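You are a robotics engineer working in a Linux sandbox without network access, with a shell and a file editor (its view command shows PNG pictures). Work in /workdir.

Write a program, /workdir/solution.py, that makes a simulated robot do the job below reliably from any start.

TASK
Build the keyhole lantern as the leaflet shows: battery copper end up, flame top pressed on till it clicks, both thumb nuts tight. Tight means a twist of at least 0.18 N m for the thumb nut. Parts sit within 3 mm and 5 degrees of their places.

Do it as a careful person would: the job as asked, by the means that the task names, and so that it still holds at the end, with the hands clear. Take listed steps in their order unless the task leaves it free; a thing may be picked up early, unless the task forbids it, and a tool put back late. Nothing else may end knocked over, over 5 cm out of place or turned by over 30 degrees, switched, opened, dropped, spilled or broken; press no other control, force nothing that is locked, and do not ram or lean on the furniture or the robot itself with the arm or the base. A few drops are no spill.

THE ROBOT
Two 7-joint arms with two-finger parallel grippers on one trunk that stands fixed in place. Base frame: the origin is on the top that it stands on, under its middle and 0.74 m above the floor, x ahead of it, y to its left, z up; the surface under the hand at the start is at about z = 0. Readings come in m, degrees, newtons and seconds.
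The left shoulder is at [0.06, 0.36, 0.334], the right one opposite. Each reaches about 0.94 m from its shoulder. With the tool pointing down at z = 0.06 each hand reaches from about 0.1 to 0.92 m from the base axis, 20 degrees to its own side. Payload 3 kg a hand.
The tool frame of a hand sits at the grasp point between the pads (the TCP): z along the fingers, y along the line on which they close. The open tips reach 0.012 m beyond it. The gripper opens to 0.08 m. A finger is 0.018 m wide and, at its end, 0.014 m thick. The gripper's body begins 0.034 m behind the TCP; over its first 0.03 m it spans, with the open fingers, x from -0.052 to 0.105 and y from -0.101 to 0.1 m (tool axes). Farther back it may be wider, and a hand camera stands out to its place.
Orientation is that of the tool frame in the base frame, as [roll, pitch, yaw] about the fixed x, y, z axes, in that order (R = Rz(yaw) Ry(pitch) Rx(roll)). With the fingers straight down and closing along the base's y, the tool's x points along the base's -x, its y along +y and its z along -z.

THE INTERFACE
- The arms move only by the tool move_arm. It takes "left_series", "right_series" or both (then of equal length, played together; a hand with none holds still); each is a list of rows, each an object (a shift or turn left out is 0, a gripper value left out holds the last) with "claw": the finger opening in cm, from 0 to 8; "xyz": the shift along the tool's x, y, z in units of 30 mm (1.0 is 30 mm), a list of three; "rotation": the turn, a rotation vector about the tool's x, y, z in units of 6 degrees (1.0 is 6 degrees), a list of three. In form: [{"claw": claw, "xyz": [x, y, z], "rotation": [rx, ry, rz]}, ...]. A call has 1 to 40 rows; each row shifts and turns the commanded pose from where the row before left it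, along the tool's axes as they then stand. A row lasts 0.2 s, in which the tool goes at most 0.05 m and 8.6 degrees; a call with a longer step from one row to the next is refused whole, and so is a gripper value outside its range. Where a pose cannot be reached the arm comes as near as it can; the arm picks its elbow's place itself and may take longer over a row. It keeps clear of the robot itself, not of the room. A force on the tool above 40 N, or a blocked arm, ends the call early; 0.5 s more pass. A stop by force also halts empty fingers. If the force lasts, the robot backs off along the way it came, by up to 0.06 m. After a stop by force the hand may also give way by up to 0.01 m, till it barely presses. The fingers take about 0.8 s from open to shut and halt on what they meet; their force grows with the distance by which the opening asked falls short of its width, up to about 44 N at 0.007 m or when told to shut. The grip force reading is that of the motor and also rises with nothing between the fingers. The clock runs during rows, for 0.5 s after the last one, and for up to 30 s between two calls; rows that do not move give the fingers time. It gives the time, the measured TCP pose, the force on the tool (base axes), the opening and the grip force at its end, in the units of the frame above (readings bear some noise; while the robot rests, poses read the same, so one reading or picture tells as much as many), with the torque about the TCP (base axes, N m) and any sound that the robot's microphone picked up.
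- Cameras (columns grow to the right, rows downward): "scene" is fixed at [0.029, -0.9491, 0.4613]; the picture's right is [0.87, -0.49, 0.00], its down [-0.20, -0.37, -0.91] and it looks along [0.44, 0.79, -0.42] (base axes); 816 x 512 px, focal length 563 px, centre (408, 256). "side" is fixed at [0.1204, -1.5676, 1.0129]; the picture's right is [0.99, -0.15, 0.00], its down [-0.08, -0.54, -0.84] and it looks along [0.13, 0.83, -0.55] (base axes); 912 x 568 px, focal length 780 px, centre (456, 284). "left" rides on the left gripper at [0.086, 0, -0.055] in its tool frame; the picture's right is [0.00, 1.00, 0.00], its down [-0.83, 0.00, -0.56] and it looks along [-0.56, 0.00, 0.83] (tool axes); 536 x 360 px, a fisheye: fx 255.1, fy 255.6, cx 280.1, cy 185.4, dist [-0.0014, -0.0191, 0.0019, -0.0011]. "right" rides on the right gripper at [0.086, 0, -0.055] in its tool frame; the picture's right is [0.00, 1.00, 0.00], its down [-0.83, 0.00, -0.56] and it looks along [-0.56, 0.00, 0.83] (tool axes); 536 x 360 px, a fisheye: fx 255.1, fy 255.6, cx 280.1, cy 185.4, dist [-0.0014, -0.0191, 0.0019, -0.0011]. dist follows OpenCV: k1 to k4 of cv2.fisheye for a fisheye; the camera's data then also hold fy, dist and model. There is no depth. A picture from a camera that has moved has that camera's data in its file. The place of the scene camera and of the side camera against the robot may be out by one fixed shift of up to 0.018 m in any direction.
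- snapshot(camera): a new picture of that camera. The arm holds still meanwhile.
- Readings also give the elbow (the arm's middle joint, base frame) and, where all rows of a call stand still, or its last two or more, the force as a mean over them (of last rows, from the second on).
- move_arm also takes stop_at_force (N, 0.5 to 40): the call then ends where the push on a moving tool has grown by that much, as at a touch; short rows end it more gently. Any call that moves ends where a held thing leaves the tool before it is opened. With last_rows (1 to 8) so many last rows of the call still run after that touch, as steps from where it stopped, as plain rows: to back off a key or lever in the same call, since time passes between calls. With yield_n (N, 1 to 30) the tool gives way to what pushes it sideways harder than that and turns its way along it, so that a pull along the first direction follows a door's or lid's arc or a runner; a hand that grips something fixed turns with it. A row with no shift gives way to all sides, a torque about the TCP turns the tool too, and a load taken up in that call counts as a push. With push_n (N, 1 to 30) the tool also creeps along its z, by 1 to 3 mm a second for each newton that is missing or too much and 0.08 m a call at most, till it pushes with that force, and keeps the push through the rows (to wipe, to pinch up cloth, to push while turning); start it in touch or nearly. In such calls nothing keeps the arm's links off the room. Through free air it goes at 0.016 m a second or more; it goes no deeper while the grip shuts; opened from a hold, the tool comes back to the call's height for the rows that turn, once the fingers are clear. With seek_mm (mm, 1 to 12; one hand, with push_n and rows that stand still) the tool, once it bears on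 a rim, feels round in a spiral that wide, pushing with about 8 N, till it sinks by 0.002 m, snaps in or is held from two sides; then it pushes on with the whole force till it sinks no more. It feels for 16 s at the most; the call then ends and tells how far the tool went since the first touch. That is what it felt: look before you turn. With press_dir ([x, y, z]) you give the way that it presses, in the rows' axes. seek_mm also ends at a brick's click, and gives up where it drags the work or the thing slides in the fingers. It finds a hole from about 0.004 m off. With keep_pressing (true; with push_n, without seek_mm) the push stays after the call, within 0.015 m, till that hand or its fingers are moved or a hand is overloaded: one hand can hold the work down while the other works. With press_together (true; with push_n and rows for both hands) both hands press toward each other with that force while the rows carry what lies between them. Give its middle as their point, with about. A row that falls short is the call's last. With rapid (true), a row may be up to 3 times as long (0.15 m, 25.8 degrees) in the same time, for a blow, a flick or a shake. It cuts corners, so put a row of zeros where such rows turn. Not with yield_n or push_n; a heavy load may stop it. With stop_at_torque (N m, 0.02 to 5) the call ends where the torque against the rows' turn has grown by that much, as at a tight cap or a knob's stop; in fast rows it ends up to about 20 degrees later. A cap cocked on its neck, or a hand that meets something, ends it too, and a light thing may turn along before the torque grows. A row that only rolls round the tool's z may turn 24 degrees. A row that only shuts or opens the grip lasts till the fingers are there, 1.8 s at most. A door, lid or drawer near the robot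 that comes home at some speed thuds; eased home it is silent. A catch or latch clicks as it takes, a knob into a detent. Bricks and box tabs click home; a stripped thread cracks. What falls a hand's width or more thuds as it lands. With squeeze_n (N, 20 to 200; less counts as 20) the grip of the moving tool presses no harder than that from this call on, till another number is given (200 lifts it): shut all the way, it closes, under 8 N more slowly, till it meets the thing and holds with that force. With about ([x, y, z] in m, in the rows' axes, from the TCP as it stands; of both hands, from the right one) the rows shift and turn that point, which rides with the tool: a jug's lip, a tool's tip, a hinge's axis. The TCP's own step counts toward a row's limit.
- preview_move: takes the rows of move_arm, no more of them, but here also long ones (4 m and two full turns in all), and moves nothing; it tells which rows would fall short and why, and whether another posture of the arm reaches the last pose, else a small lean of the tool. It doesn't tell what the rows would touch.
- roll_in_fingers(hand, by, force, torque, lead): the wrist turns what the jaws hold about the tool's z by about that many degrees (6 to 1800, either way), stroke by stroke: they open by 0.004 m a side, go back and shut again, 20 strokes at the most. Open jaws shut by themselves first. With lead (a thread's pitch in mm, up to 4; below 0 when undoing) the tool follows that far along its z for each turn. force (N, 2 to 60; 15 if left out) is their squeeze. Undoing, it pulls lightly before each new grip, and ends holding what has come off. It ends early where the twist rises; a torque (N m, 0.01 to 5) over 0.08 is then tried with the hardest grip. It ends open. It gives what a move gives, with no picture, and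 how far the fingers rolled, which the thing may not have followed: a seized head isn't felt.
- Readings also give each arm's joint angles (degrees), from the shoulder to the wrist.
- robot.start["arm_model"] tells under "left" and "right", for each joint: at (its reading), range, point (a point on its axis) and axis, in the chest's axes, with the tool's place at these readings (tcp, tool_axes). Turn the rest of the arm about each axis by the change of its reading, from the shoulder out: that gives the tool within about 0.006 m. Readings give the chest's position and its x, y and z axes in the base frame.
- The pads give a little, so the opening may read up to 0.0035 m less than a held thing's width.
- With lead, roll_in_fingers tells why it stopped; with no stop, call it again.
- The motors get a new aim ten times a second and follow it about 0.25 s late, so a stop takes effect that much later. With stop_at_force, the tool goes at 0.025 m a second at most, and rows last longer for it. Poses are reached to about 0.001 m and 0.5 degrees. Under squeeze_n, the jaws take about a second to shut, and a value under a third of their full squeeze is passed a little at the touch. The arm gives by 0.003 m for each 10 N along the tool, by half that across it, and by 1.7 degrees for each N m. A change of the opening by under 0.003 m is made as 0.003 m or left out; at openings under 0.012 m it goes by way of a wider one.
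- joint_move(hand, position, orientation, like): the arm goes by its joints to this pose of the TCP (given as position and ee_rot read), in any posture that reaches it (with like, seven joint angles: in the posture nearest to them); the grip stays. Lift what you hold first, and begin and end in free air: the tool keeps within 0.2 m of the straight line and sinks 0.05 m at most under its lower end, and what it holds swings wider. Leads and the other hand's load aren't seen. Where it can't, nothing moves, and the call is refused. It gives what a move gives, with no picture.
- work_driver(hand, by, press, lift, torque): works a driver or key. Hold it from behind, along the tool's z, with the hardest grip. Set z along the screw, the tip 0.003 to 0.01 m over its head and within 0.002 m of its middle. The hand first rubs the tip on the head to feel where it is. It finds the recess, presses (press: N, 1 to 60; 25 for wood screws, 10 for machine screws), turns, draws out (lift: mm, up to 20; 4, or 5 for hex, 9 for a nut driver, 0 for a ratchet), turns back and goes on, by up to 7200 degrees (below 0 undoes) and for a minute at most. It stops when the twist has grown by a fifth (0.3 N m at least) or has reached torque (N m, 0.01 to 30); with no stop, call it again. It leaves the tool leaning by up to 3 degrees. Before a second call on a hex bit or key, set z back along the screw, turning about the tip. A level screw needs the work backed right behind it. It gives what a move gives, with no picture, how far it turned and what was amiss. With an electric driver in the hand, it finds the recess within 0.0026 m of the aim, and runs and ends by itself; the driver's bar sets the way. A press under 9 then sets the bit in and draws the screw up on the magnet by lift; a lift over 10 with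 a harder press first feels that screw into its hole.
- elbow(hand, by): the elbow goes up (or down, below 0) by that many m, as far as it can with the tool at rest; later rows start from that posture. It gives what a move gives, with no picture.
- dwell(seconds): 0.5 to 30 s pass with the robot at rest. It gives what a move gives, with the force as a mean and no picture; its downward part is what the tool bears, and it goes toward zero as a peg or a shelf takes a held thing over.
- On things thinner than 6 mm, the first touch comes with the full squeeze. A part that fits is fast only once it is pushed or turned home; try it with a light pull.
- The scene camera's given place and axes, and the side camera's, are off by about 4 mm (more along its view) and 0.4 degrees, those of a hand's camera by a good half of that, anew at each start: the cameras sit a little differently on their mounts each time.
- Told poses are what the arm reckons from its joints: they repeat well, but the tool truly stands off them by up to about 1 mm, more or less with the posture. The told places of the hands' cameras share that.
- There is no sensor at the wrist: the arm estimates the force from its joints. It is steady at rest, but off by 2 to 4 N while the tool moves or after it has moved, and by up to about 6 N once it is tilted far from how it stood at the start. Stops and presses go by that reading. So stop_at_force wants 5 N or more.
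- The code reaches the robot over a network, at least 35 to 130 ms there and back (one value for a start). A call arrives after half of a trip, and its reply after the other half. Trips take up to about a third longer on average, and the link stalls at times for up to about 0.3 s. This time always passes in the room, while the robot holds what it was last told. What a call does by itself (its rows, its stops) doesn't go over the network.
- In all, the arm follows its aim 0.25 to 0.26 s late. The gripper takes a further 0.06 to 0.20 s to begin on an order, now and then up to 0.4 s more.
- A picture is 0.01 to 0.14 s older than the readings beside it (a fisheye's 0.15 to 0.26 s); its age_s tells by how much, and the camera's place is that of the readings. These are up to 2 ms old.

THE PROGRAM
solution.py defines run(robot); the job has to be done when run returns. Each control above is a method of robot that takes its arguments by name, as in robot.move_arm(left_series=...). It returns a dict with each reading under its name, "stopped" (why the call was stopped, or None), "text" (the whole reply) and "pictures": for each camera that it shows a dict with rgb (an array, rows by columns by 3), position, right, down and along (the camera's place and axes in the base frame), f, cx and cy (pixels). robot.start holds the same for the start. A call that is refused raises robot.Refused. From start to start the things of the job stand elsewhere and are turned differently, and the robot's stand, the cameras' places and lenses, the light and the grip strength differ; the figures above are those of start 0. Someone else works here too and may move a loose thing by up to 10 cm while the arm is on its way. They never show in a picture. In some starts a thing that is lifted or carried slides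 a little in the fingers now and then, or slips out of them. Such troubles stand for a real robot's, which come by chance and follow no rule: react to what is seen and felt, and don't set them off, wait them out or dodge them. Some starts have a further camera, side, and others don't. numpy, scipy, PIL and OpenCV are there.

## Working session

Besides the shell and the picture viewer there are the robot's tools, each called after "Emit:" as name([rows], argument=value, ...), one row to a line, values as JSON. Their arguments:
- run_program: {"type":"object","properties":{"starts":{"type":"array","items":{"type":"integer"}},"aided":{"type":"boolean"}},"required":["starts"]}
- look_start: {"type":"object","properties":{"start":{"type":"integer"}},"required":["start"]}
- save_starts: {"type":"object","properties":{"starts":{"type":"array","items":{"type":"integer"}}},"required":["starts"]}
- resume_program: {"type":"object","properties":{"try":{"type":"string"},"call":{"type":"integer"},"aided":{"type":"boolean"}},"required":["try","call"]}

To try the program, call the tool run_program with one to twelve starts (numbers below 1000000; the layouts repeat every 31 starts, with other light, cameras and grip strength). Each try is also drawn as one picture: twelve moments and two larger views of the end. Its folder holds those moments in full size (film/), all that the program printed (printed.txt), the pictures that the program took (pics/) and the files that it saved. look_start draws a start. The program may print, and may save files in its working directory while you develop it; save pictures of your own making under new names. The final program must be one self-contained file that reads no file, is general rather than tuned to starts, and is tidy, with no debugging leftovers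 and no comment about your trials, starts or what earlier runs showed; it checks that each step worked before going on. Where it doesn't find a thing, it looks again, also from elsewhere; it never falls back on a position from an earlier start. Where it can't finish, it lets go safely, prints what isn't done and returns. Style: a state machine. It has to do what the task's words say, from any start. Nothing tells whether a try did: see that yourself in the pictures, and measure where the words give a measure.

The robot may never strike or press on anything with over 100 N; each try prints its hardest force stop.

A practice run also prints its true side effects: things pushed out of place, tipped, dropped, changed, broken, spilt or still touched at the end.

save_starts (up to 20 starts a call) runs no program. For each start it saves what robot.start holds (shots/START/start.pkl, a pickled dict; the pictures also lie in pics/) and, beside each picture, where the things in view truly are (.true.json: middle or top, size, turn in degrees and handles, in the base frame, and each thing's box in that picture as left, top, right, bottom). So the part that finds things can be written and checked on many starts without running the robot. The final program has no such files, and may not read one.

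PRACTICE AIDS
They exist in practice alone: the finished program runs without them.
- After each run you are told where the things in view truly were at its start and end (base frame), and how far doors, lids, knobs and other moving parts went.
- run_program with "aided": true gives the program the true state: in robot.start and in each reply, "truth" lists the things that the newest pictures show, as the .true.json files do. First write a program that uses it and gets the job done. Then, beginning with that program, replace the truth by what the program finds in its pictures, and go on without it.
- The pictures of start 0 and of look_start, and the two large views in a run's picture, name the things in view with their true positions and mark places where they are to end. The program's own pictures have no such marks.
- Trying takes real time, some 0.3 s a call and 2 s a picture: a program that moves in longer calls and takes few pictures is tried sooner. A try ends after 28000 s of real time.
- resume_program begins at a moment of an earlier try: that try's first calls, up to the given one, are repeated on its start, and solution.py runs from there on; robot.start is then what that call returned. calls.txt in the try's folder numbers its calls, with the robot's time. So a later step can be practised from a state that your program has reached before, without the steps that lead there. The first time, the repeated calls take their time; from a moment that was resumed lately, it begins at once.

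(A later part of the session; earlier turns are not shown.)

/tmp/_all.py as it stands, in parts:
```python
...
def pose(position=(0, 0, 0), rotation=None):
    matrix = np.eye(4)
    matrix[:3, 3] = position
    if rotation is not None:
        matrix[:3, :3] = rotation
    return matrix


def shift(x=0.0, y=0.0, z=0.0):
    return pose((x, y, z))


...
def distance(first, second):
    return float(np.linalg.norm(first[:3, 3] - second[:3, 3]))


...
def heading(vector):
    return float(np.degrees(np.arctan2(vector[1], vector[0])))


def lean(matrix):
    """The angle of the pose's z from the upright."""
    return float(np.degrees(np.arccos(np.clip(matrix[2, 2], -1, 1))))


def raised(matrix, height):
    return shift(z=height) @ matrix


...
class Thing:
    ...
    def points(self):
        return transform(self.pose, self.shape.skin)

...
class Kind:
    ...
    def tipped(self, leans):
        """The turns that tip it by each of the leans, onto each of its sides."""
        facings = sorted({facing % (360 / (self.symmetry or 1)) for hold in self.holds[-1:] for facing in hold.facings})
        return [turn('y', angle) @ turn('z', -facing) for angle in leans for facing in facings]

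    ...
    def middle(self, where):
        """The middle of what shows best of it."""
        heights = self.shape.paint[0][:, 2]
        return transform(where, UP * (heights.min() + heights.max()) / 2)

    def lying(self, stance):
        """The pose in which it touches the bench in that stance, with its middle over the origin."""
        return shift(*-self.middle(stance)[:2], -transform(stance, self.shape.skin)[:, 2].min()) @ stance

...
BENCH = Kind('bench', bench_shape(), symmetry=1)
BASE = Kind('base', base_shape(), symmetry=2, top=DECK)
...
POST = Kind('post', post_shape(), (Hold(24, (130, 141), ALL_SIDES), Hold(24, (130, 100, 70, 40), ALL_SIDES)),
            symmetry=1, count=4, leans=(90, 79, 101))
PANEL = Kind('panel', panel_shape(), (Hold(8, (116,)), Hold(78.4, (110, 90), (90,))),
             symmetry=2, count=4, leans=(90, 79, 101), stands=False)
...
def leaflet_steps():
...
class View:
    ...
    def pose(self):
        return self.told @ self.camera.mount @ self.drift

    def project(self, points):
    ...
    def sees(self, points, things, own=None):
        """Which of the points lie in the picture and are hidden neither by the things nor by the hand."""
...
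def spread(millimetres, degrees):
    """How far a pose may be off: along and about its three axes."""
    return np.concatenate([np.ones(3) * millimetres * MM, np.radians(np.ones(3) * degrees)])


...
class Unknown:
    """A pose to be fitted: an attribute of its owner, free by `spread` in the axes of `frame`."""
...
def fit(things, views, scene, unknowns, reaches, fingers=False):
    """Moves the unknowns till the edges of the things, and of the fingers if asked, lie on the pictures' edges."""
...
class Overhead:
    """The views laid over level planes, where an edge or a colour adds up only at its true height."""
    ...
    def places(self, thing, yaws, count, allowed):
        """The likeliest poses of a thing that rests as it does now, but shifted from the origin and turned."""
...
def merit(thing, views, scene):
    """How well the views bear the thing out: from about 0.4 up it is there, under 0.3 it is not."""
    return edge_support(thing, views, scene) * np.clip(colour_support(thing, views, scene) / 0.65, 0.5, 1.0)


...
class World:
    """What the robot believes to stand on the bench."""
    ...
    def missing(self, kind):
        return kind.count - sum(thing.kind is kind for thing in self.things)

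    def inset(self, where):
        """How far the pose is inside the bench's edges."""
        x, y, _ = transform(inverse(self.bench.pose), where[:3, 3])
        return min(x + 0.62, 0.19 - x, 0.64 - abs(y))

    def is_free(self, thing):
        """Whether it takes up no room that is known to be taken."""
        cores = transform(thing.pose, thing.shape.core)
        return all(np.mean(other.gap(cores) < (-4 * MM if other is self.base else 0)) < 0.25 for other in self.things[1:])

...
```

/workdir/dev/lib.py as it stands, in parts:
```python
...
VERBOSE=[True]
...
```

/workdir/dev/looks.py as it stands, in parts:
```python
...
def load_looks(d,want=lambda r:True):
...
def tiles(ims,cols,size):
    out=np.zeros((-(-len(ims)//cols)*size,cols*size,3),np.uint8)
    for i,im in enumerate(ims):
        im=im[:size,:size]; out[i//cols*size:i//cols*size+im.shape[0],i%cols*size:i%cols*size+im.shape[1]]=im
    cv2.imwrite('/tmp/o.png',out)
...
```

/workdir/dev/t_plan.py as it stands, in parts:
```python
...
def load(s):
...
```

View /tmp/o.png

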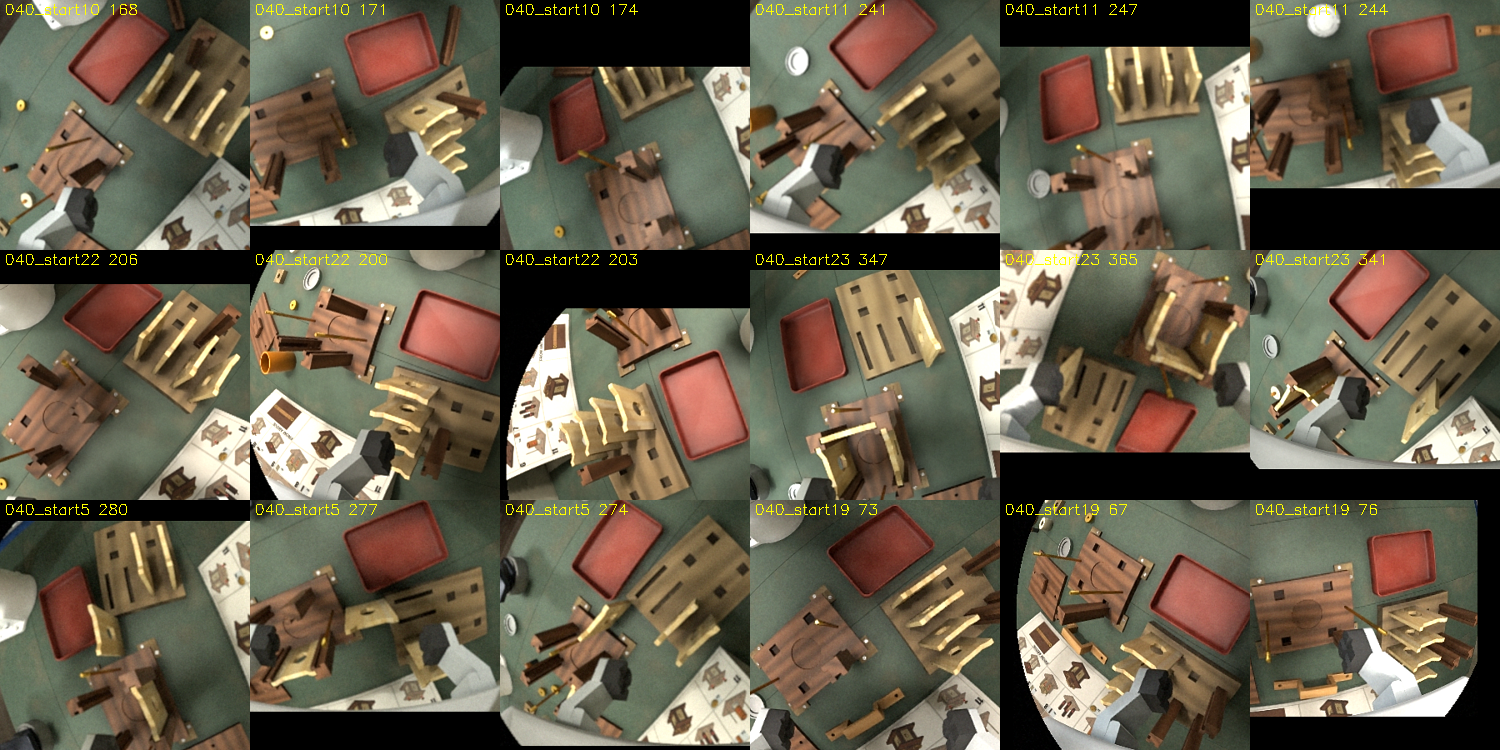

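```bash
cd /workdir && cat > dev/prop.py <<'E'
exec(open('/workdir/dev/looks.py').read())
def show(T): return f"({T[0,3]*1000:.1f},{T[1,3]*1000:.1f},{T[2,3]*1000:.1f}) yaw {heading(T[:3,0]):.1f} lean {lean(T):.1f} to {heading(T[:3,2]):.0f} xz {np.degrees(np.arcsin(T[2,0])):.1f} yz {np.degrees(np.arcsin(T[2,1])):.1f}"
def survey_world(run,nth=1):
    R=pickle.load(open(f'runs/{run}/looks.pkl','rb'))
    groups=[];prev=None
    for i,r in enumerate(R):
        if r['state']=='SURVEY':
            if prev is None or R[prev]['side']=='right' and r['side']=='left' or prev!=i-1: groups.append([])
            groups[-1].append(r['call']); prev=i
    recs,cams=load_looks(f'runs/{run}',lambda r:r['call'] in groups[nth])
    w=World(); steps=leaflet_steps()
    for t in recs[-1]['scene'].values():
        if t.kind is BENCH: w.bench=t
        elif t.kind is BASE: w.base=t
        else:
            s=[s for s in steps if s.kind is t.kind and distance(w.base.pose@s.seat,t.pose)<0.006]
            if s: w.built[s[0]]=t
            else: w.loose.append(t)
    return w,[r['view'] for r in recs],steps
CASES={'54':('049_start54',1,PANEL),'54b':('049_start54',2,PANEL),'54c':('049_start54',3,PANEL),'10':('040_start10',1,POST),'22':('040_start22',1,POST),'11':('040_start11',2,PANEL),'23':('040_start23',1,PANEL),'5':('040_start5',1,PANEL),'19':('040_start19',1,POST),
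 '10b':('040_start10',3,POST),'22b':('040_start22',3,POST),'11b':('040_start11',4,PANEL),'23b':('040_start23',2,PANEL),'5b':('040_start5',3,PANEL)}
E
cat > /tmp/t1.py <<'E'
exec(open('/workdir/dev/prop.py').read())
VERBOSE[0]=False
for c in sys.argv[1:]:
    run,nth,kind=CASES[c]; w,views,steps=survey_world(run,nth)
    print('==',c,kind.name,'missing',w.missing(kind),[ (show(t.pose),round(merit(t,views,w.things),2)) for t in w.loose if t.kind is kind])
    ov=Overhead(views); t0=time.time(); res=[]
    for h in (0,0.024):
        for a in range(8,121,8):
            st=kind.tipped([a])[0]
            model=Thing(kind.shape,raised(kind.lying(st),h))
            yaws=kind.yaws(st,min(12.0,0.5/np.ptp(model.points()[:,:2],axis=0).max()))
            for k,where in enumerate(ov.places(model,yaws,3,lambda p:w.inset(p)>0 and w.is_free(replace(model,pose=p)))):
                res.append([h,a,k,where])
    t1=time.time()
    for r in res:
        th=Thing(kind.shape,r[3],kind)
        u=Unknown(th,'pose',spread(5,5),shift(z=0.07))
        fit([th],views,w.things,[u],(6,4,3,2))
        r+=[th,merit(th,views,w.things) if w.is_free(th) else 0]
    print('times',round(t1-t0),round(time.time()-t1))
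    for r in sorted(res,key=lambda r:-r[5])[:7]: print(r[:3],round(r[5],2),show(r[4].pose),np.round(kind.middle(r[4].pose)*1000))
E
(python3 /tmp/t1.py 54 10 22 > /tmp/a.txt &  python3 /tmp/t1.py 11 23 5 19 > /tmp/b.txt; wait); cat /tmp/a.txt /tmp/b.txt
```

```text
== 54 panel missing 0 [('(468.8,169.3,7.8) yaw -90.0 lean 0.0 to 135 xz 0.0 yz 0.0', np.float64(0.65)), ('(510.6,169.5,8.0) yaw -89.7 lean 0.0 to 118 xz 0.0 yz 0.0', np.float64(0.65)), ('(423.8,-50.7,219.0) yaw 109.8 lean 30.0 to 110 xz -30.0 yz 0.1', np.float64(0.04))]
times 59 10
[0.024, 24, 1] 0.64 (427.7,168.7,26.9) yaw 93.9 lean 23.3 to -153 xz 9.5 yz -21.1 [407. 158.  81.]
[0.024, 16, 1] 0.45 (427.7,154.4,27.3) yaw 94.1 lean 21.0 to -169 xz 2.8 yz -20.8 [407. 150.  82.]
[0.024, 8, 1] 0.4 (403.7,158.2,19.5) yaw 93.7 lean 10.5 to -147 xz 5.1 yz -9.1 [395. 152.  78.]
[0.024, 32, 2] 0.36 (440.9,153.6,30.0) yaw 92.6 lean 28.0 to -173 xz 2.1 yz -27.9 [413. 150.  82.]
[0, 32, 0] 0.33 (441.7,171.1,4.1) yaw 91.5 lean 30.4 to -171 xz 4.3 yz -30.0 [412. 167.  55.]
[0.024, 24, 2] 0.32 (463.5,166.8,17.5) yaw -87.3 lean 23.1 to 4 xz 0.5 yz -23.1 [487. 168.  72.]
[0.024, 16, 2] 0.32 (464.6,166.6,17.2) yaw -87.5 lean 22.5 to 4 xz 0.7 yz -22.5 [487. 168.  72.]
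== 10 post missing 0 [('(365.0,386.8,11.6) yaw -84.0 lean 0.0 to 70 xz 0.0 yz -0.0', np.float64(0.56)), ('(302.7,424.5,12.1) yaw -35.2 lean 90.0 to 142 xz 90.0 yz -0.0', np.float64(0.63))]
times 70 9
[0.024, 56, 1] 0.34 (568.3,-95.4,35.5) yaw 98.0 lean 57.2 to 106 xz -57.0 yz -3.5 [550. -31.  78.]
[0.024, 72, 2] 0.34 (564.1,12.8,42.1) yaw -88.6 lean 76.2 to -95 xz -76.1 yz 1.5 [558. -64.  61.]
[0.024, 80, 0] 0.34 (565.0,52.5,40.1) yaw -87.1 lean 80.7 to -93 xz -80.7 yz 1.0 [561. -25.  53.]
[0.024, 104, 1] 0.3 (554.7,16.8,66.4) yaw 87.1 lean 99.9 to -86 xz -80.0 yz 1.3 [561. -61.  53.]
[0, 80, 1] 0.3 (516.4,-235.4,12.3) yaw -71.0 lean 78.6 to -53 xz -78.0 yz -3.6 [ 563. -297.   28.]
[0.024, 88, 2] 0.3 (560.8,16.5,51.0) yaw 39.2 lean 90.8 to -89 xz -88.7 yz 1.0 [562. -63.  50.]
[0, 72, 1] 0.29 (519.4,-238.9,12.3) yaw -67.5 lean 77.2 to -53 xz -76.8 yz -3.1 [ 565. -301.   30.]
== 22 post missing 0 [('(426.0,-57.2,207.1) yaw 109.9 lean 29.9 to 110 xz -29.9 yz 0.1', np.float64(0.02))]
times 68 10
[0.024, 8, 0] 0.63 (421.4,501.0,25.3) yaw 1.2 lean 0.3 to 17 xz -0.3 yz -0.1 [422. 501. 104.]
[0.024, 120, 0] 0.44 (540.0,184.6,102.3) yaw 95.6 lean 118.8 to -76 xz -61.0 yz 3.4 [556. 117.  64.]
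[0.024, 112, 0] 0.41 (548.2,191.9,83.9) yaw 93.3 lean 108.5 to -82 xz -71.5 yz 1.4 [559. 118.  59.]
[0.024, 40, 1] 0.41 (566.8,145.0,35.1) yaw -95.3 lean 41.9 to -113 xz -40.5 yz 9.0 [546.  96.  94.]
[0.024, 8, 1] 0.4 (433.1,500.7,25.8) yaw -178.1 lean 4.4 to 179 xz -4.4 yz 0.2 [427. 501. 105.]
[0.024, 80, 0] 0.37 (561.6,199.3,51.8) yaw -165.9 lean 89.9 to -90 xz -89.5 yz -0.5 [561. 120.  52.]
[0.024, 48, 1] 0.34 (571.9,143.8,28.6) yaw -100.2 lean 49.8 to -112 xz -49.2 yz 5.7 [550.  88.  80.]
== 11 panel missing 0 [('(450.4,221.9,7.5) yaw -101.6 lean 0.0 to -170 xz -0.0 yz 0.0', np.float64(0.59)), ('(532.6,204.8,7.5) yaw -101.6 lean 0.0 to -45 xz -0.0 yz -0.0', np.float64(0.61)), ('(409.6,230.0,8.0) yaw -101.9 lean 0.0 to -106 xz -0.0 yz 0.0', np.float64(0.67)), ('(423.5,-50.7,219.1) yaw 109.8 lean 30.0 to 110 xz -30.0 yz 0.1', np.float64(0.05))]
times 58 9
[0, 16, 1] 0.4 (477.5,225.4,10.0) yaw 81.1 lean 13.0 to -176 xz 3.1 yz -12.6 [464. 224.  67.]
[0.024, 16, 1] 0.33 (416.5,235.7,16.1) yaw -103.2 lean 17.6 to -20 xz -2.1 yz -17.5 [433. 230.  72.]
[0, 104, 2] 0.31 (407.8,100.4,20.9) yaw 173.6 lean 95.4 to -97 xz 10.8 yz -77.9 [400.  42.  15.]
[0.024, 80, 0] 0.31 (467.4,387.9,23.0) yaw 164.8 lean 78.5 to -107 xz -10.1 yz -74.6 [450. 333.  35.]
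[0.024, 8, 0] 0.3 (426.3,235.6,16.5) yaw -102.2 lean 12.7 to -20 xz -1.7 yz -12.6 [439. 231.  74.]
[0, 72, 1] 0.29 (408.9,107.8,-1.0) yaw 170.4 lean 77.2 to -98 xz 9.1 yz -74.2 [401.  51.  12.]
[0.024, 80, 1] 0.29 (493.4,383.1,22.7) yaw 168.3 lean 83.0 to -102 xz -0.3 yz -83.0 [482. 326.  30.]
== 23 panel missing 0 [('(424.1,-50.4,219.7) yaw 109.9 lean 29.9 to 110 xz -29.9 yz -0.1', np.float64(0.04))]
times 56 11
[0.024, 112, 0] 0.34 (414.8,228.1,65.1) yaw -174.2 lean 110.7 to -83 xz -2.7 yz -69.1 [421. 173.  44.]
[0.024, 104, 0] 0.31 (419.6,232.5,55.8) yaw -179.0 lean 106.5 to -90 xz 3.1 yz -73.2 [420. 176.  39.]
[0.024, 8, 0] 0.31 (370.3,228.1,23.3) yaw -89.8 lean 8.0 to -2 xz -0.3 yz -7.9 [378. 228.  82.]
[0.024, 8, 2] 0.31 (370.5,202.2,23.2) yaw -89.6 lean 7.8 to 11 xz 1.4 yz -7.6 [378. 204.  82.]
[0, 16, 2] 0.31 (526.1,137.7,7.2) yaw 91.0 lean 17.7 to 176 xz -1.7 yz -17.6 [508. 139.  63.]
[0.024, 72, 2] 0.31 (424.8,114.0,21.3) yaw 2.3 lean 74.2 to 93 xz 2.0 yz -74.0 [422. 171.  37.]
[0, 16, 1] 0.3 (529.3,144.5,5.4) yaw 87.9 lean 19.7 to 160 xz -6.3 yz -18.6 [511. 151.  61.]
== 5 panel missing 0 [('(407.5,219.6,8.2) yaw -96.5 lean 0.0 to -153 xz -0.0 yz 0.0', np.float64(0.65)), ('(449.0,215.0,7.8) yaw -96.4 lean 0.0 to -164 xz -0.0 yz 0.0', np.float64(0.65)), ('(424.0,-50.8,219.8) yaw 109.9 lean 30.2 to 110 xz -30.2 yz 0.1', np.float64(0.04))]
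times 56 10
[0.024, 8, 1] 0.38 (439.7,227.0,17.0) yaw -94.9 lean 5.9 to -47 xz -4.0 yz -4.3 [444. 222.  76.]
[0.024, 24, 0] 0.33 (364.4,226.8,24.0) yaw -96.7 lean 21.8 to -2 xz 1.9 yz -21.7 [386. 226.  79.]
[0.024, 24, 1] 0.3 (401.3,224.7,19.9) yaw -99.4 lean 24.1 to -10 xz -0.2 yz -24.1 [425. 221.  74.]
[0.024, 72, 1] 0.3 (327.0,223.3,26.6) yaw -94.2 lean 80.2 to -3 xz 7.0 yz -77.9 [385. 220.  37.]
[0.024, 80, 0] 0.29 (326.7,223.8,25.5) yaw -94.8 lean 80.7 to -4 xz 5.6 yz -79.1 [385. 220.  35.]
[0.024, 104, 2] 0.28 (411.0,280.0,49.4) yaw 174.3 lean 103.3 to -95 xz -4.6 yz -75.9 [406. 223.  36.]
[0.024, 40, 1] 0.28 (371.1,224.1,22.3) yaw -96.1 lean 41.0 to -7 xz -0.6 yz -41.0 [410. 220.  67.]
== 19 post missing 0 [('(529.8,437.2,11.5) yaw -102.3 lean 0.0 to 112 xz 0.0 yz 0.0', np.float64(0.68)), ('(465.9,513.6,11.9) yaw -104.0 lean 0.0 to 142 xz 0.0 yz 0.0', np.float64(0.62)), ('(543.6,494.9,12.0) yaw -104.9 lean 0.0 to 99 xz 0.0 yz 0.0', np.float64(0.59)), ('(426.2,-57.3,207.5) yaw 110.0 lean 30.2 to 110 xz -30.2 yz 0.0', np.float64(0.04))]
times 68 10
[0.024, 112, 0] 0.36 (526.5,-77.7,82.3) yaw -108.3 lean 105.2 to 73 xz -74.8 yz 0.3 [549.  -5.  62.]
[0.024, 120, 1] 0.35 (524.4,-73.2,93.6) yaw -101.6 lean 109.9 to 71 xz -69.9 yz -2.2 [548.  -3.  67.]
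[0.024, 80, 0] 0.35 (579.7,106.8,38.8) yaw -107.6 lean 80.9 to -104 xz -80.9 yz -0.5 [560.  31.  51.]
[0.024, 40, 2] 0.35 (573.9,47.3,24.8) yaw -111.5 lean 40.8 to -127 xz -39.7 yz 7.9 [543.   6.  85.]
[0.024, 120, 2] 0.34 (522.8,-76.9,97.8) yaw -107.5 lean 116.2 to 69 xz -63.8 yz -1.3 [548. -11.  63.]
[0, 64, 1] 0.34 (582.6,104.5,29.7) yaw -109.0 lean 76.9 to -106 xz -76.9 yz -0.7 [562.  30.  48.]
[0.024, 112, 2] 0.33 (558.5,106.7,91.9) yaw 84.5 lean 110.3 to -92 xz -69.6 yz 1.0 [555.  33.  64.]
```

```bash
cd /workdir && sed -i 's/        else:\n            s=/XX/; s/        elif t.kind is BASE: w.base=t/        elif t.kind is BASE: w.base=t\n        elif t.pose[2,3]>0.19: pass/' dev/prop.py && cat > /tmp/t2.py <<'E'
exec(open('/workdir/dev/prop.py').read())
ims=[]
for c,P in (('11',(480,215,70)),('23',(510,160,70)),('5',(350,170,70))):
    run,nth,kind=CASES[c]; w,views,steps=survey_world(run,nth); P=np.array([P])/1000
    vs=sorted([v for v in views if v.sees(P,[])[0]],key=lambda v:np.linalg.norm(v.pose[:3,3]-P[0]))[:5]
    for v in vs:
        px=v.project(P[0]).astype(int); half=80
        im=np.clip(v.rgb*1.2,0,255).astype(np.uint8)[...,::-1]; im=np.pad(im,((half,half),(half,half),(0,0)))[px[1]:px[1]+2*half,px[0]:px[0]+2*half]
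        ims.append(cv2.resize(im,(300,300),interpolation=cv2.INTER_CUBIC))
    ims+=[np.zeros((300,300,3),np.uint8)]*(5-len(vs))
tiles(ims,5,300)
E
python3 /tmp/t2.py
```

```text
(no output)
```

View /tmp/o.png

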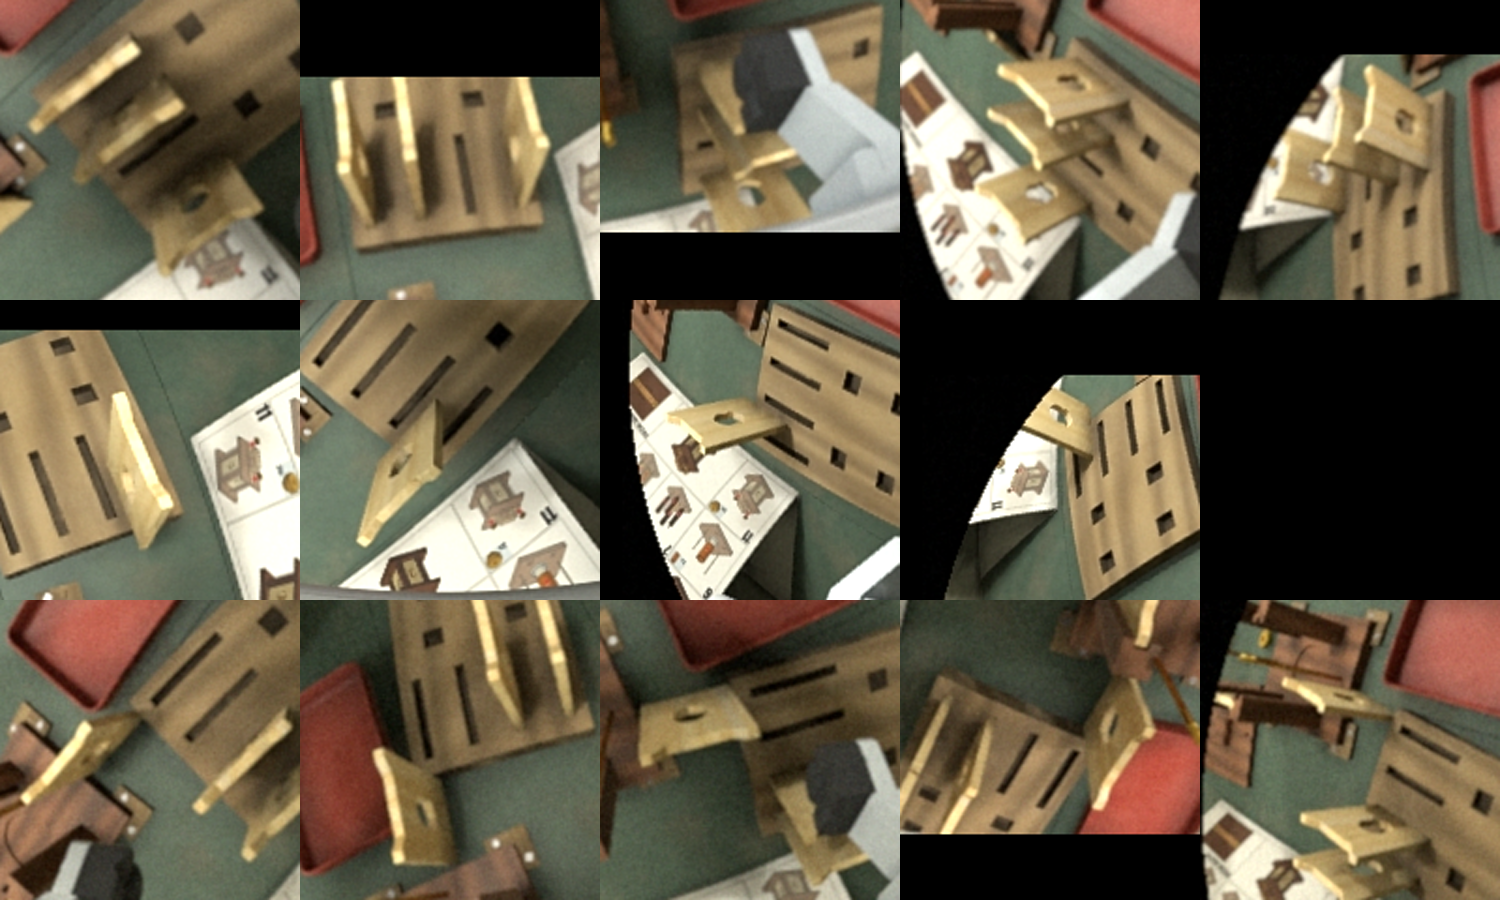

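```bash
cd /workdir && cat runs/046_*/printed.txt | grep -v built | cut -c1-60 | sed 's/(.*hand)//' | sort | uniq -c | sort -rn; grep -h "left the tool" runs/039_*/printed.txt runs/040_*/printed.txt runs/045_*/printed.txt| cut -c1-26 | sort | uniq -c; grep -B9 -A2 "stopped: stopped (left" runs/049_start64/log.txt | cut -c1-200; grep -A3 "search amber" runs/049_start64/log.txt | grep "amber\|plan" | cut -c1-150 | tail -5;  grep -B9 -A2 "stopped: stopped (right" runs/049_start58/log.txt | cut -c1-200; grep -B3 -A3 "passed its limit" runs/049_start64/log.txt | cut -c1-220
```

```text
      5 grasp: stopped in row 4 : the held thing left th
      3 grasp: stopped in row 4 : the held thing left the
      3 choose: no way found to bring the thumb nut 2
      2 grasp: stopped in row 6 : the held thing left the
      2 grasp: stopped in row 5 : the held thing left the
      2 carry: stopped : the held thing left the tool; th
      1 settle: the handle is not where it was
      1 retry: the post 2 does not go in
      1 grasp: stopped in row 9 : the held thing left the
      1 grasp: stopped in row 9 : the held thing left th
      1 grasp: stopped in row 8 : the held thing left th
      1 grasp: stopped in row 7 : the held thing left the
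      1 grasp: stopped in row 6 : the held thing left th
      1 choose: no way found to bring the handle
      1 carry: stopped : the held thing left the tool; t
      1 approach: the handle is not where it was
      1 approach: the candle body is not where it was
      1 align: stopped in row 8 : the held thing left th
      1 align: stopped in row 6 : the held thing left the
      1 align: stopped in row 5 : the held thing left the
      1 align: stopped in row 7 (r
      3 carry: stopped (left hand)
      2 grasp: stopped in row 4 (l
      1 grasp: stopped in row 4 (r
      1 grasp: stopped in row 5 (r
      1 grasp: stopped in row 6 (r
      1 grasp: stopped in row 9 (l
[204 321s]    located [0.22 0.19 0.73 0.   0.01 0.  ] 0.86 
[204 321s] GRASP amber tube
[208 326s]    expected (111.3,-142.9,0.8) yaw 22.5 lean 0.0
[208 326s]    located [ 0.05  0.19  0.13  0.01  0.01 -0.  ] 0.83 
[210 328s]    width 0.0507 35.7 [0.1 0.9 0.4]
[210 328s]    gripped [-0.17  0.65 -0.31  0.06  0.11  0.09] 
[211 331s] CARRY amber tube
[211 331s]    place (298.0,146.1,113.7) yaw 128.5 lean 165.2 0.3
[211 331s]    route 1 1.9
[212 333s]    stopped: stopped (left hand): the held thing left the tool; the commanded pose is now the measured one
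[212 333s]    said: joint_move heard: thud
[212 333s] TROUBLE stopped (left hand): the held thing left the tool; the commanded pose is now the measured one
[42 54s] search amber tube 0.4 None
[42 54s] search amber tube 0.77 (111.2,-143.2,0.1) yaw 0.0 lean 0.0
[248 378s] search amber tube 0.4 None
[248 378s] search amber tube 0.79 (222.6,-78.4,0.1) yaw 0.0 lean 0.0
[248 378s] stock [('base', '(298.3,144.9,0.1) yaw 98.5 lean 0.0'), ('dish', '(298.2,145.8,18.2) yaw 128.5 lean 0.0'), ('candle body', '(298.6,146.1,22
[768 1268s]    located [-0.28  0.04  0.44  0.   -0.    0.  ] 0.82 
[768 1268s] GRASP thumb nut
[772 1273s]    expected (231.8,-103.5,-0.1) yaw -157.5 lean 0.0
[772 1273s]    located [-0.58  0.05  0.7  -0.   -0.    0.  ] 0.84 
[774 1275s]    width 0.0253 23.3 [0.9 0.2 0.3]
[774 1275s]    gripped [ 0.32  0.01  0.07  0.1  -0.11  0.  ] 
[775 1278s] CARRY thumb nut
[775 1278s]    place (327.5,68.8,191.1) yaw -100.7 lean 172.6 0.3
[775 1278s]    route 1 1.8
[776 1280s]    stopped: stopped (right hand): the held thing left the tool; the commanded pose is now the measured one
[776 1280s]    said: joint_move heard: thud
[776 1280s] TROUBLE stopped (right hand): the held thing left the tool; the commanded pose is now the measured one
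[65 113s] INSERT dish
[66 114s]    inserted 0 0.1 0.0 [-0.65 -0.73 -0.18  0.03  0.21 -0.05] 
[66 114s] RELEASE dish
[67 115s]    stopped: stopped in row 1 (right hand): the force on the tool passed its limit at 40 N (the readings are from after the
[68 116s] CHECK dish
[70 117s]    drift [ 0.31 -0.03  0.38] [ 0.04 -0.03  0.02] []
[70 117s]    checked [ 0.77 -0.51  0.   -0.01 -0.02  0.  ] 0.63 
```

```bash
cd /workdir && head -5 runs/046_start35/calls.txt | cut -c1-200; grep -c . runs/046_start35/calls.txt; grep -n "left the tool" runs/046_*/calls.txt | cut -c1-200 | head -30; for d in runs/039_* runs/040_* runs/045_*; do grep -B3 "TROUBLE.*left the tool" $d/log.txt >/dev/null && python3 - <<E
import re
last=''
for l in open('$d/log.txt'):
    m=re.match(r'\[(\d+) (\d+)s\] ([A-Z]+) (.*)',l)
    if m and m[3]=='TROUBLE':
        if 'left the tool' in l: print('$d',last,l[:50])
    elif m: last=m[3]+' '+m[4]
E
done; sed -n 45,70p runs/049_start64/log.txt | cut -c1-250
```

```text
1 1.6 s move_arm
2 4.6 s move_arm
3 7.0 s joint_move
4 9.3 s joint_move
5 10.1 s move_arm
951
runs/039_start14 ALIGN thumb nut [345 731s] TROUBLE stopped in row 7 (right hand): 
runs/039_start26 GRASP battery [196 320s] TROUBLE stopped in row 5 (right hand): 
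runs/039_start28 GRASP handle [312 531s] TROUBLE stopped in row 9 (left hand): t
runs/040_start11 GRASP panel [226 378s] TROUBLE stopped in row 4 (right hand): 
runs/040_start14 GRASP handle [441 851s] TROUBLE stopped in row 4 (left hand): t
runs/040_start19 GRASP post [147 277s] TROUBLE stopped in row 4 (left hand): t
runs/040_start19 GRASP handle [256 484s] TROUBLE stopped in row 6 (right hand): 
runs/040_start19 CARRY post [1090 1933s] TROUBLE stopped (left hand): the held
runs/040_start19 CARRY post [1154 2068s] TROUBLE stopped (left hand): the held
runs/040_start19 CARRY post [1230 2214s] TROUBLE stopped (left hand): the held
[42 54s] search battery 0.4 None
[42 54s] search battery 0.7 (221.6,-123.8,0.2) yaw 0.0 lean 0.0
[42 54s] stock [('base', '(298.3,144.9,0.1) yaw 98.5 lean 0.0'), ('rack', '(377.4,398.6,-0.0) yaw -77.4 lean 0.0'), ('panel', '(409.8,349.7,8.0) yaw -77.5 lean 0.0'), ('panel', '(368.9,340.7,8.0) yaw -77.5 lean 0.0'), ('panel', '(327.8,331.7,8.0) yaw
[42 54s] mounts [array([-1.38,  1.34,  2.97,  0.09,  0.39,  0.01]), array([-1.45,  1.78, -1.31, -0.08,  0.25,  0.28])]
[42 54s] CHOOSE 
[42 54s] plan dish right (185.4,107.6,18.4) yaw -172.5 lean 172.5 5.4
[42 54s] APPROACH dish
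[43 83s]    route 1 1.5
[48 89s]    expected (185.4,107.6,-0.2) yaw 7.5 lean 0.0
[48 89s]    located [-0.14 -0.2  -0.04  0.   -0.    0.  ] 0.72 
[48 89s] GRASP dish
[52 94s]    expected (185.3,107.4,-0.3) yaw 7.5 lean 0.0
[52 94s]    located [ 0.05 -0.13  0.2   0.    0.    0.  ] 0.68 
[54 96s]    width 0.0585 36.3 [ 1.7 -0.3  0.1]
[54 96s]    gripped [ 0.13 -0.43 -0.1   0.01  0.   -0.1 ] 
[55 99s] CARRY dish
[55 99s]    place (298.2,145.0,36.5) yaw -51.5 lean 172.5 5.3
[55 99s]    route 1 1.6
[57 102s] ALIGN dish
[60 106s]    held 0.57 0.51 [0.03 0.2  0.  ]
[60 106s]    sighted 
[60 106s]    drift [ 0.45 -0.05  0.34] [ 0.06 -0.04  0.05] []
[64 110s]    held 0.62 0.56 [0.02 0.21 0.  ]
[64 110s]    sighted 
[64 110s]    drift [0.42 0.11 0.21] [ 0.05 -0.05  0.05] []
[65 113s] INSERT dish
```

```bash
cd /workdir && grep -n -B6 -A3 "passed its limit" runs/043_start39/log.txt | cut -c1-220; grep -l "passed its limit" runs/0[34]*/log.txt; sed -n 95,223p src/40_arms.py; python3 dev/pics.py runs/049_start64 60 64 70 52
```

```text
94-[94 177s]    sighted 
95-[94 177s]    drift [ 0.22  0.3  -0.89] [-0.04  0.    0.  ] [array([ 0.1, -0. ,  0.1,  0. , -0. ,  0. ])]
96-[98 181s]    held 0.68 0.66 [0.01 0.16 0.  ]
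97-[98 181s]    sighted 
98-[98 181s]    drift [ 0.11  0.51 -0.98] [-0.03 -0.03  0.06] [array([-0. , -0. ,  0.1,  0. , -0. ,  0. ])]
99-[99 183s] INSERT candle body
100:[100 185s]    stopped: stopped in row 6 (left hand): the force on the tool passed its limit at 40 N (the readings are from after the 
101-[100 185s]    inserted 0 0.9 0.0 [-0.32  0.09 -0.82 -0.06  1.01  0.18] 
102-[100 185s] RELEASE candle body
103-[102 187s] CHECK candle body
runs/031_start3/log.txt
runs/034_start3/log.txt
runs/037_start6/log.txt
runs/040_start19/log.txt
runs/043_start39/log.txt
runs/049_start64/log.txt
def glide(start, end, step=0.03, swing=7.0):
    """Poses on the straight way from start to end, no farther apart than the step and the swing."""
    spin = rotation_vector(inverse(start) @ end)
    count = int(np.ceil(max(distance(start, end) / step, np.degrees(np.linalg.norm(spin)) / swing, 1)))
    return [shift(*share * (end - start)[:3, 3]) @ nudged(start, np.concatenate([np.zeros(3), share * spin]))
            for share in np.arange(1, count + 1) / count]


class Link:
    """The line to the robot, and its latest readings."""

    def __init__(self, robot):
        self.robot = robot
        self.readings = robot.start
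        self.sounds = ''

    def call(self, control, **arguments):
        try:
            reply = getattr(self.robot, control)(**arguments)
        except self.robot.Refused as refusal:
            raise Refusal(f'{control} was refused: {refusal}') from None
        self.readings = {**self.readings, **reply}
        self.sounds += str(reply.get('heard') or '')
        return reply


class Arm:
    """One arm with its hand and camera. Its aim is the pose last commanded, which the rows build on."""

    def __init__(self, link, side):
        self.link, self.side = link, side
        start = link.readings
        chest = pose(start['chest position'], np.array(start['chest axes'], float).T)
        self.chain = Chain(start['arm_model'][side], chest)
        self.camera = Camera()
        self.aim = self.tool
        self.outward = np.sign(self.chain.shoulder[1])
        self.berth = shift(0.15, 0.78 * self.outward, 0.38) @ hand_down(30 * self.outward)
        self.berth_posture = self.chain.postures(self.berth[None])[0][0]
        self.barred = []
        self.lens_places = []

    def is_barred(self, tool):
        """Whether the pose is much like one that the arm has failed to get to."""
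        return any(distance(tool, other) < 0.02 and angle_between(tool, other) < 14 for other in self.barred)

    def reading(self, name):
        return np.array(self.link.readings[f'{self.side}_{name}'], float)

    @property
    def tool(self):
        return pose(self.reading('position'), Rotation.from_euler('xyz', self.reading('ee_rot'), degrees=True).as_matrix())

    @property
    def joints(self):
        return self.reading('joint angles')

    @property
    def opening(self):
        return float(self.reading('width'))

    def rows(self, poses):
        twists = [twist_between(before, after) for before, after in zip([self.aim, *poses], poses)]
        return [{'xyz': (twist[:3] / 0.03).tolist(), 'rotation': (np.degrees(twist[3:]) / 6).tolist()} for twist in twists]

    def play(self, poses, opening=None, **options):
        """Runs through the poses and returns the last reply; a stop ends the run."""
        for first in range(0, len(poses), 40):
            batch = poses[first:first + 40]
            rows = self.rows(batch)
            if opening is not None:
                rows[0]['claw'] = min(opening, OPEN) * 100
            reply = self.link.call('move_arm', **{f'{self.side}_series': rows}, **options)
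            self.aim = batch[-1]
            if reply['stopped'] or distance(self.aim, self.tool) > 4 * MM or angle_between(self.aim, self.tool) > 2:
                self.aim = self.tool
                break
        return reply

    def way(self, targets):
        return [between for pair in zip([self.aim, *targets], targets) for between in glide(*pair)]

    def move(self, *targets, **options):
        """Goes straight from pose to pose, and must not be stopped."""
        if stopped := self.play(self.way(targets), **options)['stopped']:
            raise Trouble(stopped)

    def feel(self, target, force=10, pace=5 * MM):
        """Feels its way straight to the target, and tells whether it met something."""
        reply = self.play(glide(self.aim, target, pace), stop_at_force=force)
        if 'leant' in reply['text']:
            self.barred.append(target)
            raise Trouble(f'the {self.side} arm touched something')
        return bool(reply['stopped'])

    def can_play(self, targets):
        """Whether the robot says that it can go straight from pose to pose."""
        poses = self.way(targets)
        sparse = poses[::-1][::int(np.ceil(len(poses) / 40))][::-1]
        return 'fall short' not in self.link.call('preview_move', **{f'{self.side}_series': self.rows(sparse)})['text']

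    def swing(self, target, like):
        """Goes to the pose by the joints, in the posture nearest to the given one."""
        reply = self.link.call('joint_move', hand=self.side, position=target[:3, 3].tolist(), like=like.tolist(),
                               orientation=Rotation.from_matrix(target[:3, :3]).as_euler('xyz', degrees=True).tolist())
        self.aim = target if distance(target, self.tool) < 4 * MM else self.tool
        if reply['stopped']:
            raise Trouble(reply['stopped'])

    def grip(self, opening, **options):
        return self.play([self.aim], opening, **options)

    def roll(self, degrees, opening, **options):
        """Sets the fingers, and then turns the hand about them."""
        angles = np.linspace(0, degrees, 2 + int(abs(degrees) / 21))
        if stopped := self.play([self.aim @ turn('z', angle) for angle in angles], opening, **options)['stopped']:
            raise Trouble(stopped)

    def wrench(self, degrees, force, torque, pitch):
        """Turns what lies between the fingers, and tells whether it stood fast against the torque."""
        reply = self.link.call('roll_in_fingers', hand=self.side, by=degrees, force=force, torque=torque, lead=pitch)
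        self.aim = self.tool
        return 'torque asked' in (reply['stopped'] or '')

    def look(self):
        self.link.call('dwell', seconds=0.5)
        picture = self.link.call('snapshot', camera=self.side)['pictures'][self.side]
        self.lens_places.append(inverse(self.tool) @ told_pose(picture))
        return View(picture, self.camera, told_pose(picture) @ inverse(mean_pose(self.lens_places)), self.opening)
```

View /tmp/o.png

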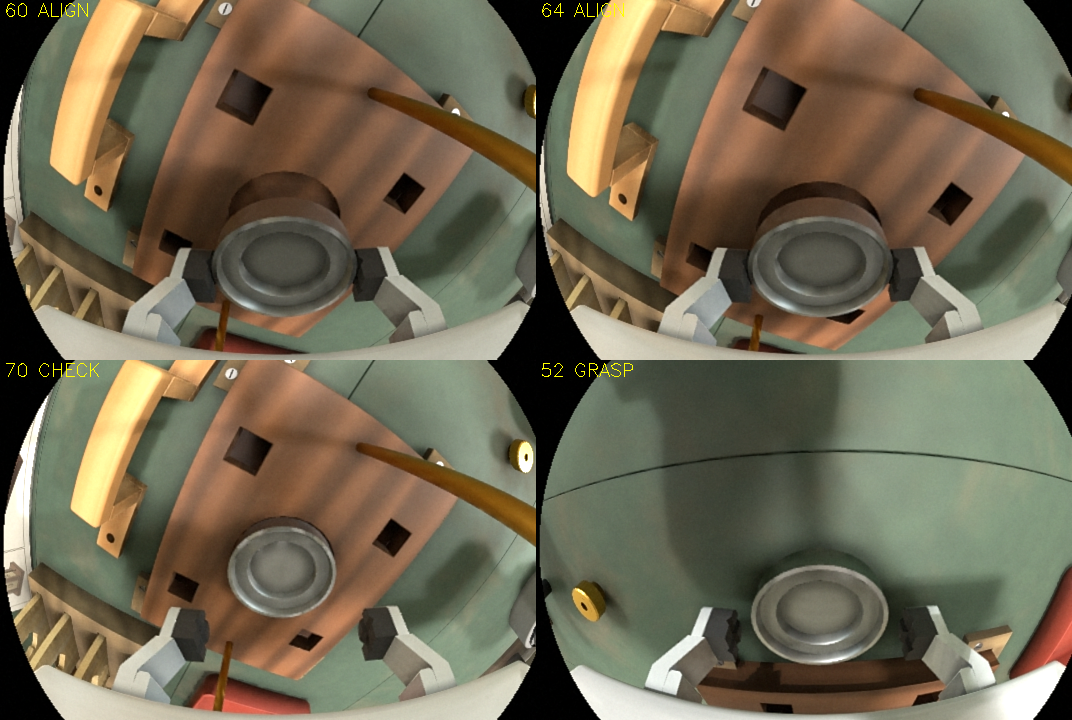

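```bash
cd /workdir && cat dev/edit.py; grep -n "def raised" -A4 src/10_geometry.py; grep -n "def tip_height" -A5 src/*.py; sed -n 248,282p src/10_geometry.py; grep -n "fallen\|\.leans\|\.stances" src/*.py | cut -c1-170
```

```text
def sub(path, old, new, count=1):
    path='/workdir/src/'+path if '/' not in path else path
    s=open(path).read(); assert old in s, (path, old); open(path,'w').write(s.replace(old,new,count))
def between(path, first, last, new):
    """Replaces from the start of `first` up to the start of `last`."""
    path='/workdir/src/'+path if '/' not in path else path
    s=open(path).read(); a=s.index(first); b=s.index(last,a+1) if last else len(s); open(path,'w').write(s[:a]+new+s[b:])
81:def raised(matrix, height):
82-    return shift(z=height) @ matrix
83-
84-
85-def wrap(degrees):
src/20_shapes.py:32:def tip_height(tool):
src/20_shapes.py-33-    return transform(tool, [(side * 9 * MM, 0, 12 * MM) for side in SIDES])[:, 2].min()
src/20_shapes.py-34-
src/20_shapes.py-35-
src/20_shapes.py-36-DECK, ROD_X, ROD_TOP, SOCKET = 22.0, 78.0, 178.0, 47.0
src/20_shapes.py-37-
        return np.vstack([replace(solid, half=np.maximum(solid.half - 1.5 * MM, 0), bore=solid.bore and solid.bore + 1.5 * MM)
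                          .skin(self.bounds.half.max() / 4) for solid in self.solids])

    @cached_property
    def paint(self):
        """Points on the outside whose colour is known, and the name of each one's colour."""
        spacing = max(3 * MM, np.ptp(self.skin, axis=0).max() / 16)
        patches = [(solid.skin(spacing, 2.5 * MM), solid.colour) for solid in self.solids if solid.colour]
        return (np.vstack([np.zeros((0, 3)), *(points for points, _ in patches)]),
                np.array([name for points, name in patches for _ in points]))


@dataclass(eq=False)
class Thing:
    shape: Shape
    pose: np.ndarray
    kind: 'Kind' = None

    @property
    def fallen(self):
        return lean(self.pose) > 20

    def hides(self, eye, points, grown):
        local = inverse(self.pose)
        eye, points = transform(local, eye), transform(local, points)
        hidden = self.shape.bounds.blocks(eye, points, grown)
        if hidden.any():
            hidden[hidden] = np.any([solid.blocks(eye, points[hidden], grown) for solid in self.shape.solids], axis=0)
        return hidden

    def points(self):
        return transform(self.pose, self.shape.skin)

    def gap(self, points):
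        return self.shape.gap(transform(inverse(self.pose), points))
src/10_geometry.py:267:    def fallen(self):
src/25_kit.py:27:    holds: tuple = ()           # the first for when it is upright, the last for when it has fallen over
src/25_kit.py:30:    leans: tuple = ()           # the leans at which it may lie when it has fallen over
src/25_kit.py:33:    top: float = 0.0            # millimetres up to its flat top, where a fallen part may come to lie
src/25_kit.py:50:        return [np.eye(4), *self.tipped(self.leans)]
src/25_kit.py:116:        return seat @ np.array(self.stances or self.kind.twins(np.eye(4)))
src/38_world.py:133:        if kind in (POST, PANEL) and not thing.fallen:
src/38_world.py:137:                for stance in kind.stances for yaw in kind.yaws(stance, 180 if kind.symmetry else 20)]
src/38_world.py:159:        """Looks for one more thing of the kind: in the rack, at the step's seat, standing, fallen, or on another thing."""
src/38_world.py:168:        upright, *fallen = kind.stances
src/38_world.py:172:                  (self.candidates(kind, fallen, overhead), self.PLAIN), (self.candidates(kind, fallen, overhead, tops), 0))
src/38_world.py:181:        if kind.leans and (score < self.PLAIN and not (best and kind.symmetry) or best.fallen):
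src/60_planning.py:197:    hold, twins, unturned = part.kind.holds[-1 if part.fallen else 0], part.kind.twins(part.pose), 90 * (lean(part.pose) > 110)
src/60_planning.py:213:    """Rough holds across any side of a round part that has fallen over, good only for getting it out of a tight place."""
src/60_planning.py:321:        """A stop on the bench or in the rack. A fallen part may be left lying, to be turned on with the next grip."""
src/60_planning.py:322:        kind, sway = part.kind, part.kind.sway * part.fallen
src/60_planning.py:325:        aims, clutter = kind.leans if lying else [0], self.clutter(part)
src/60_planning.py:336:        for lying, spots in enumerate([stops, self.clear_spots(part) if part.fallen else []]):
src/60_planning.py:345:        """A plan for moving out a part that has fallen on the lantern or that the step would shut in, if there is one."""
```

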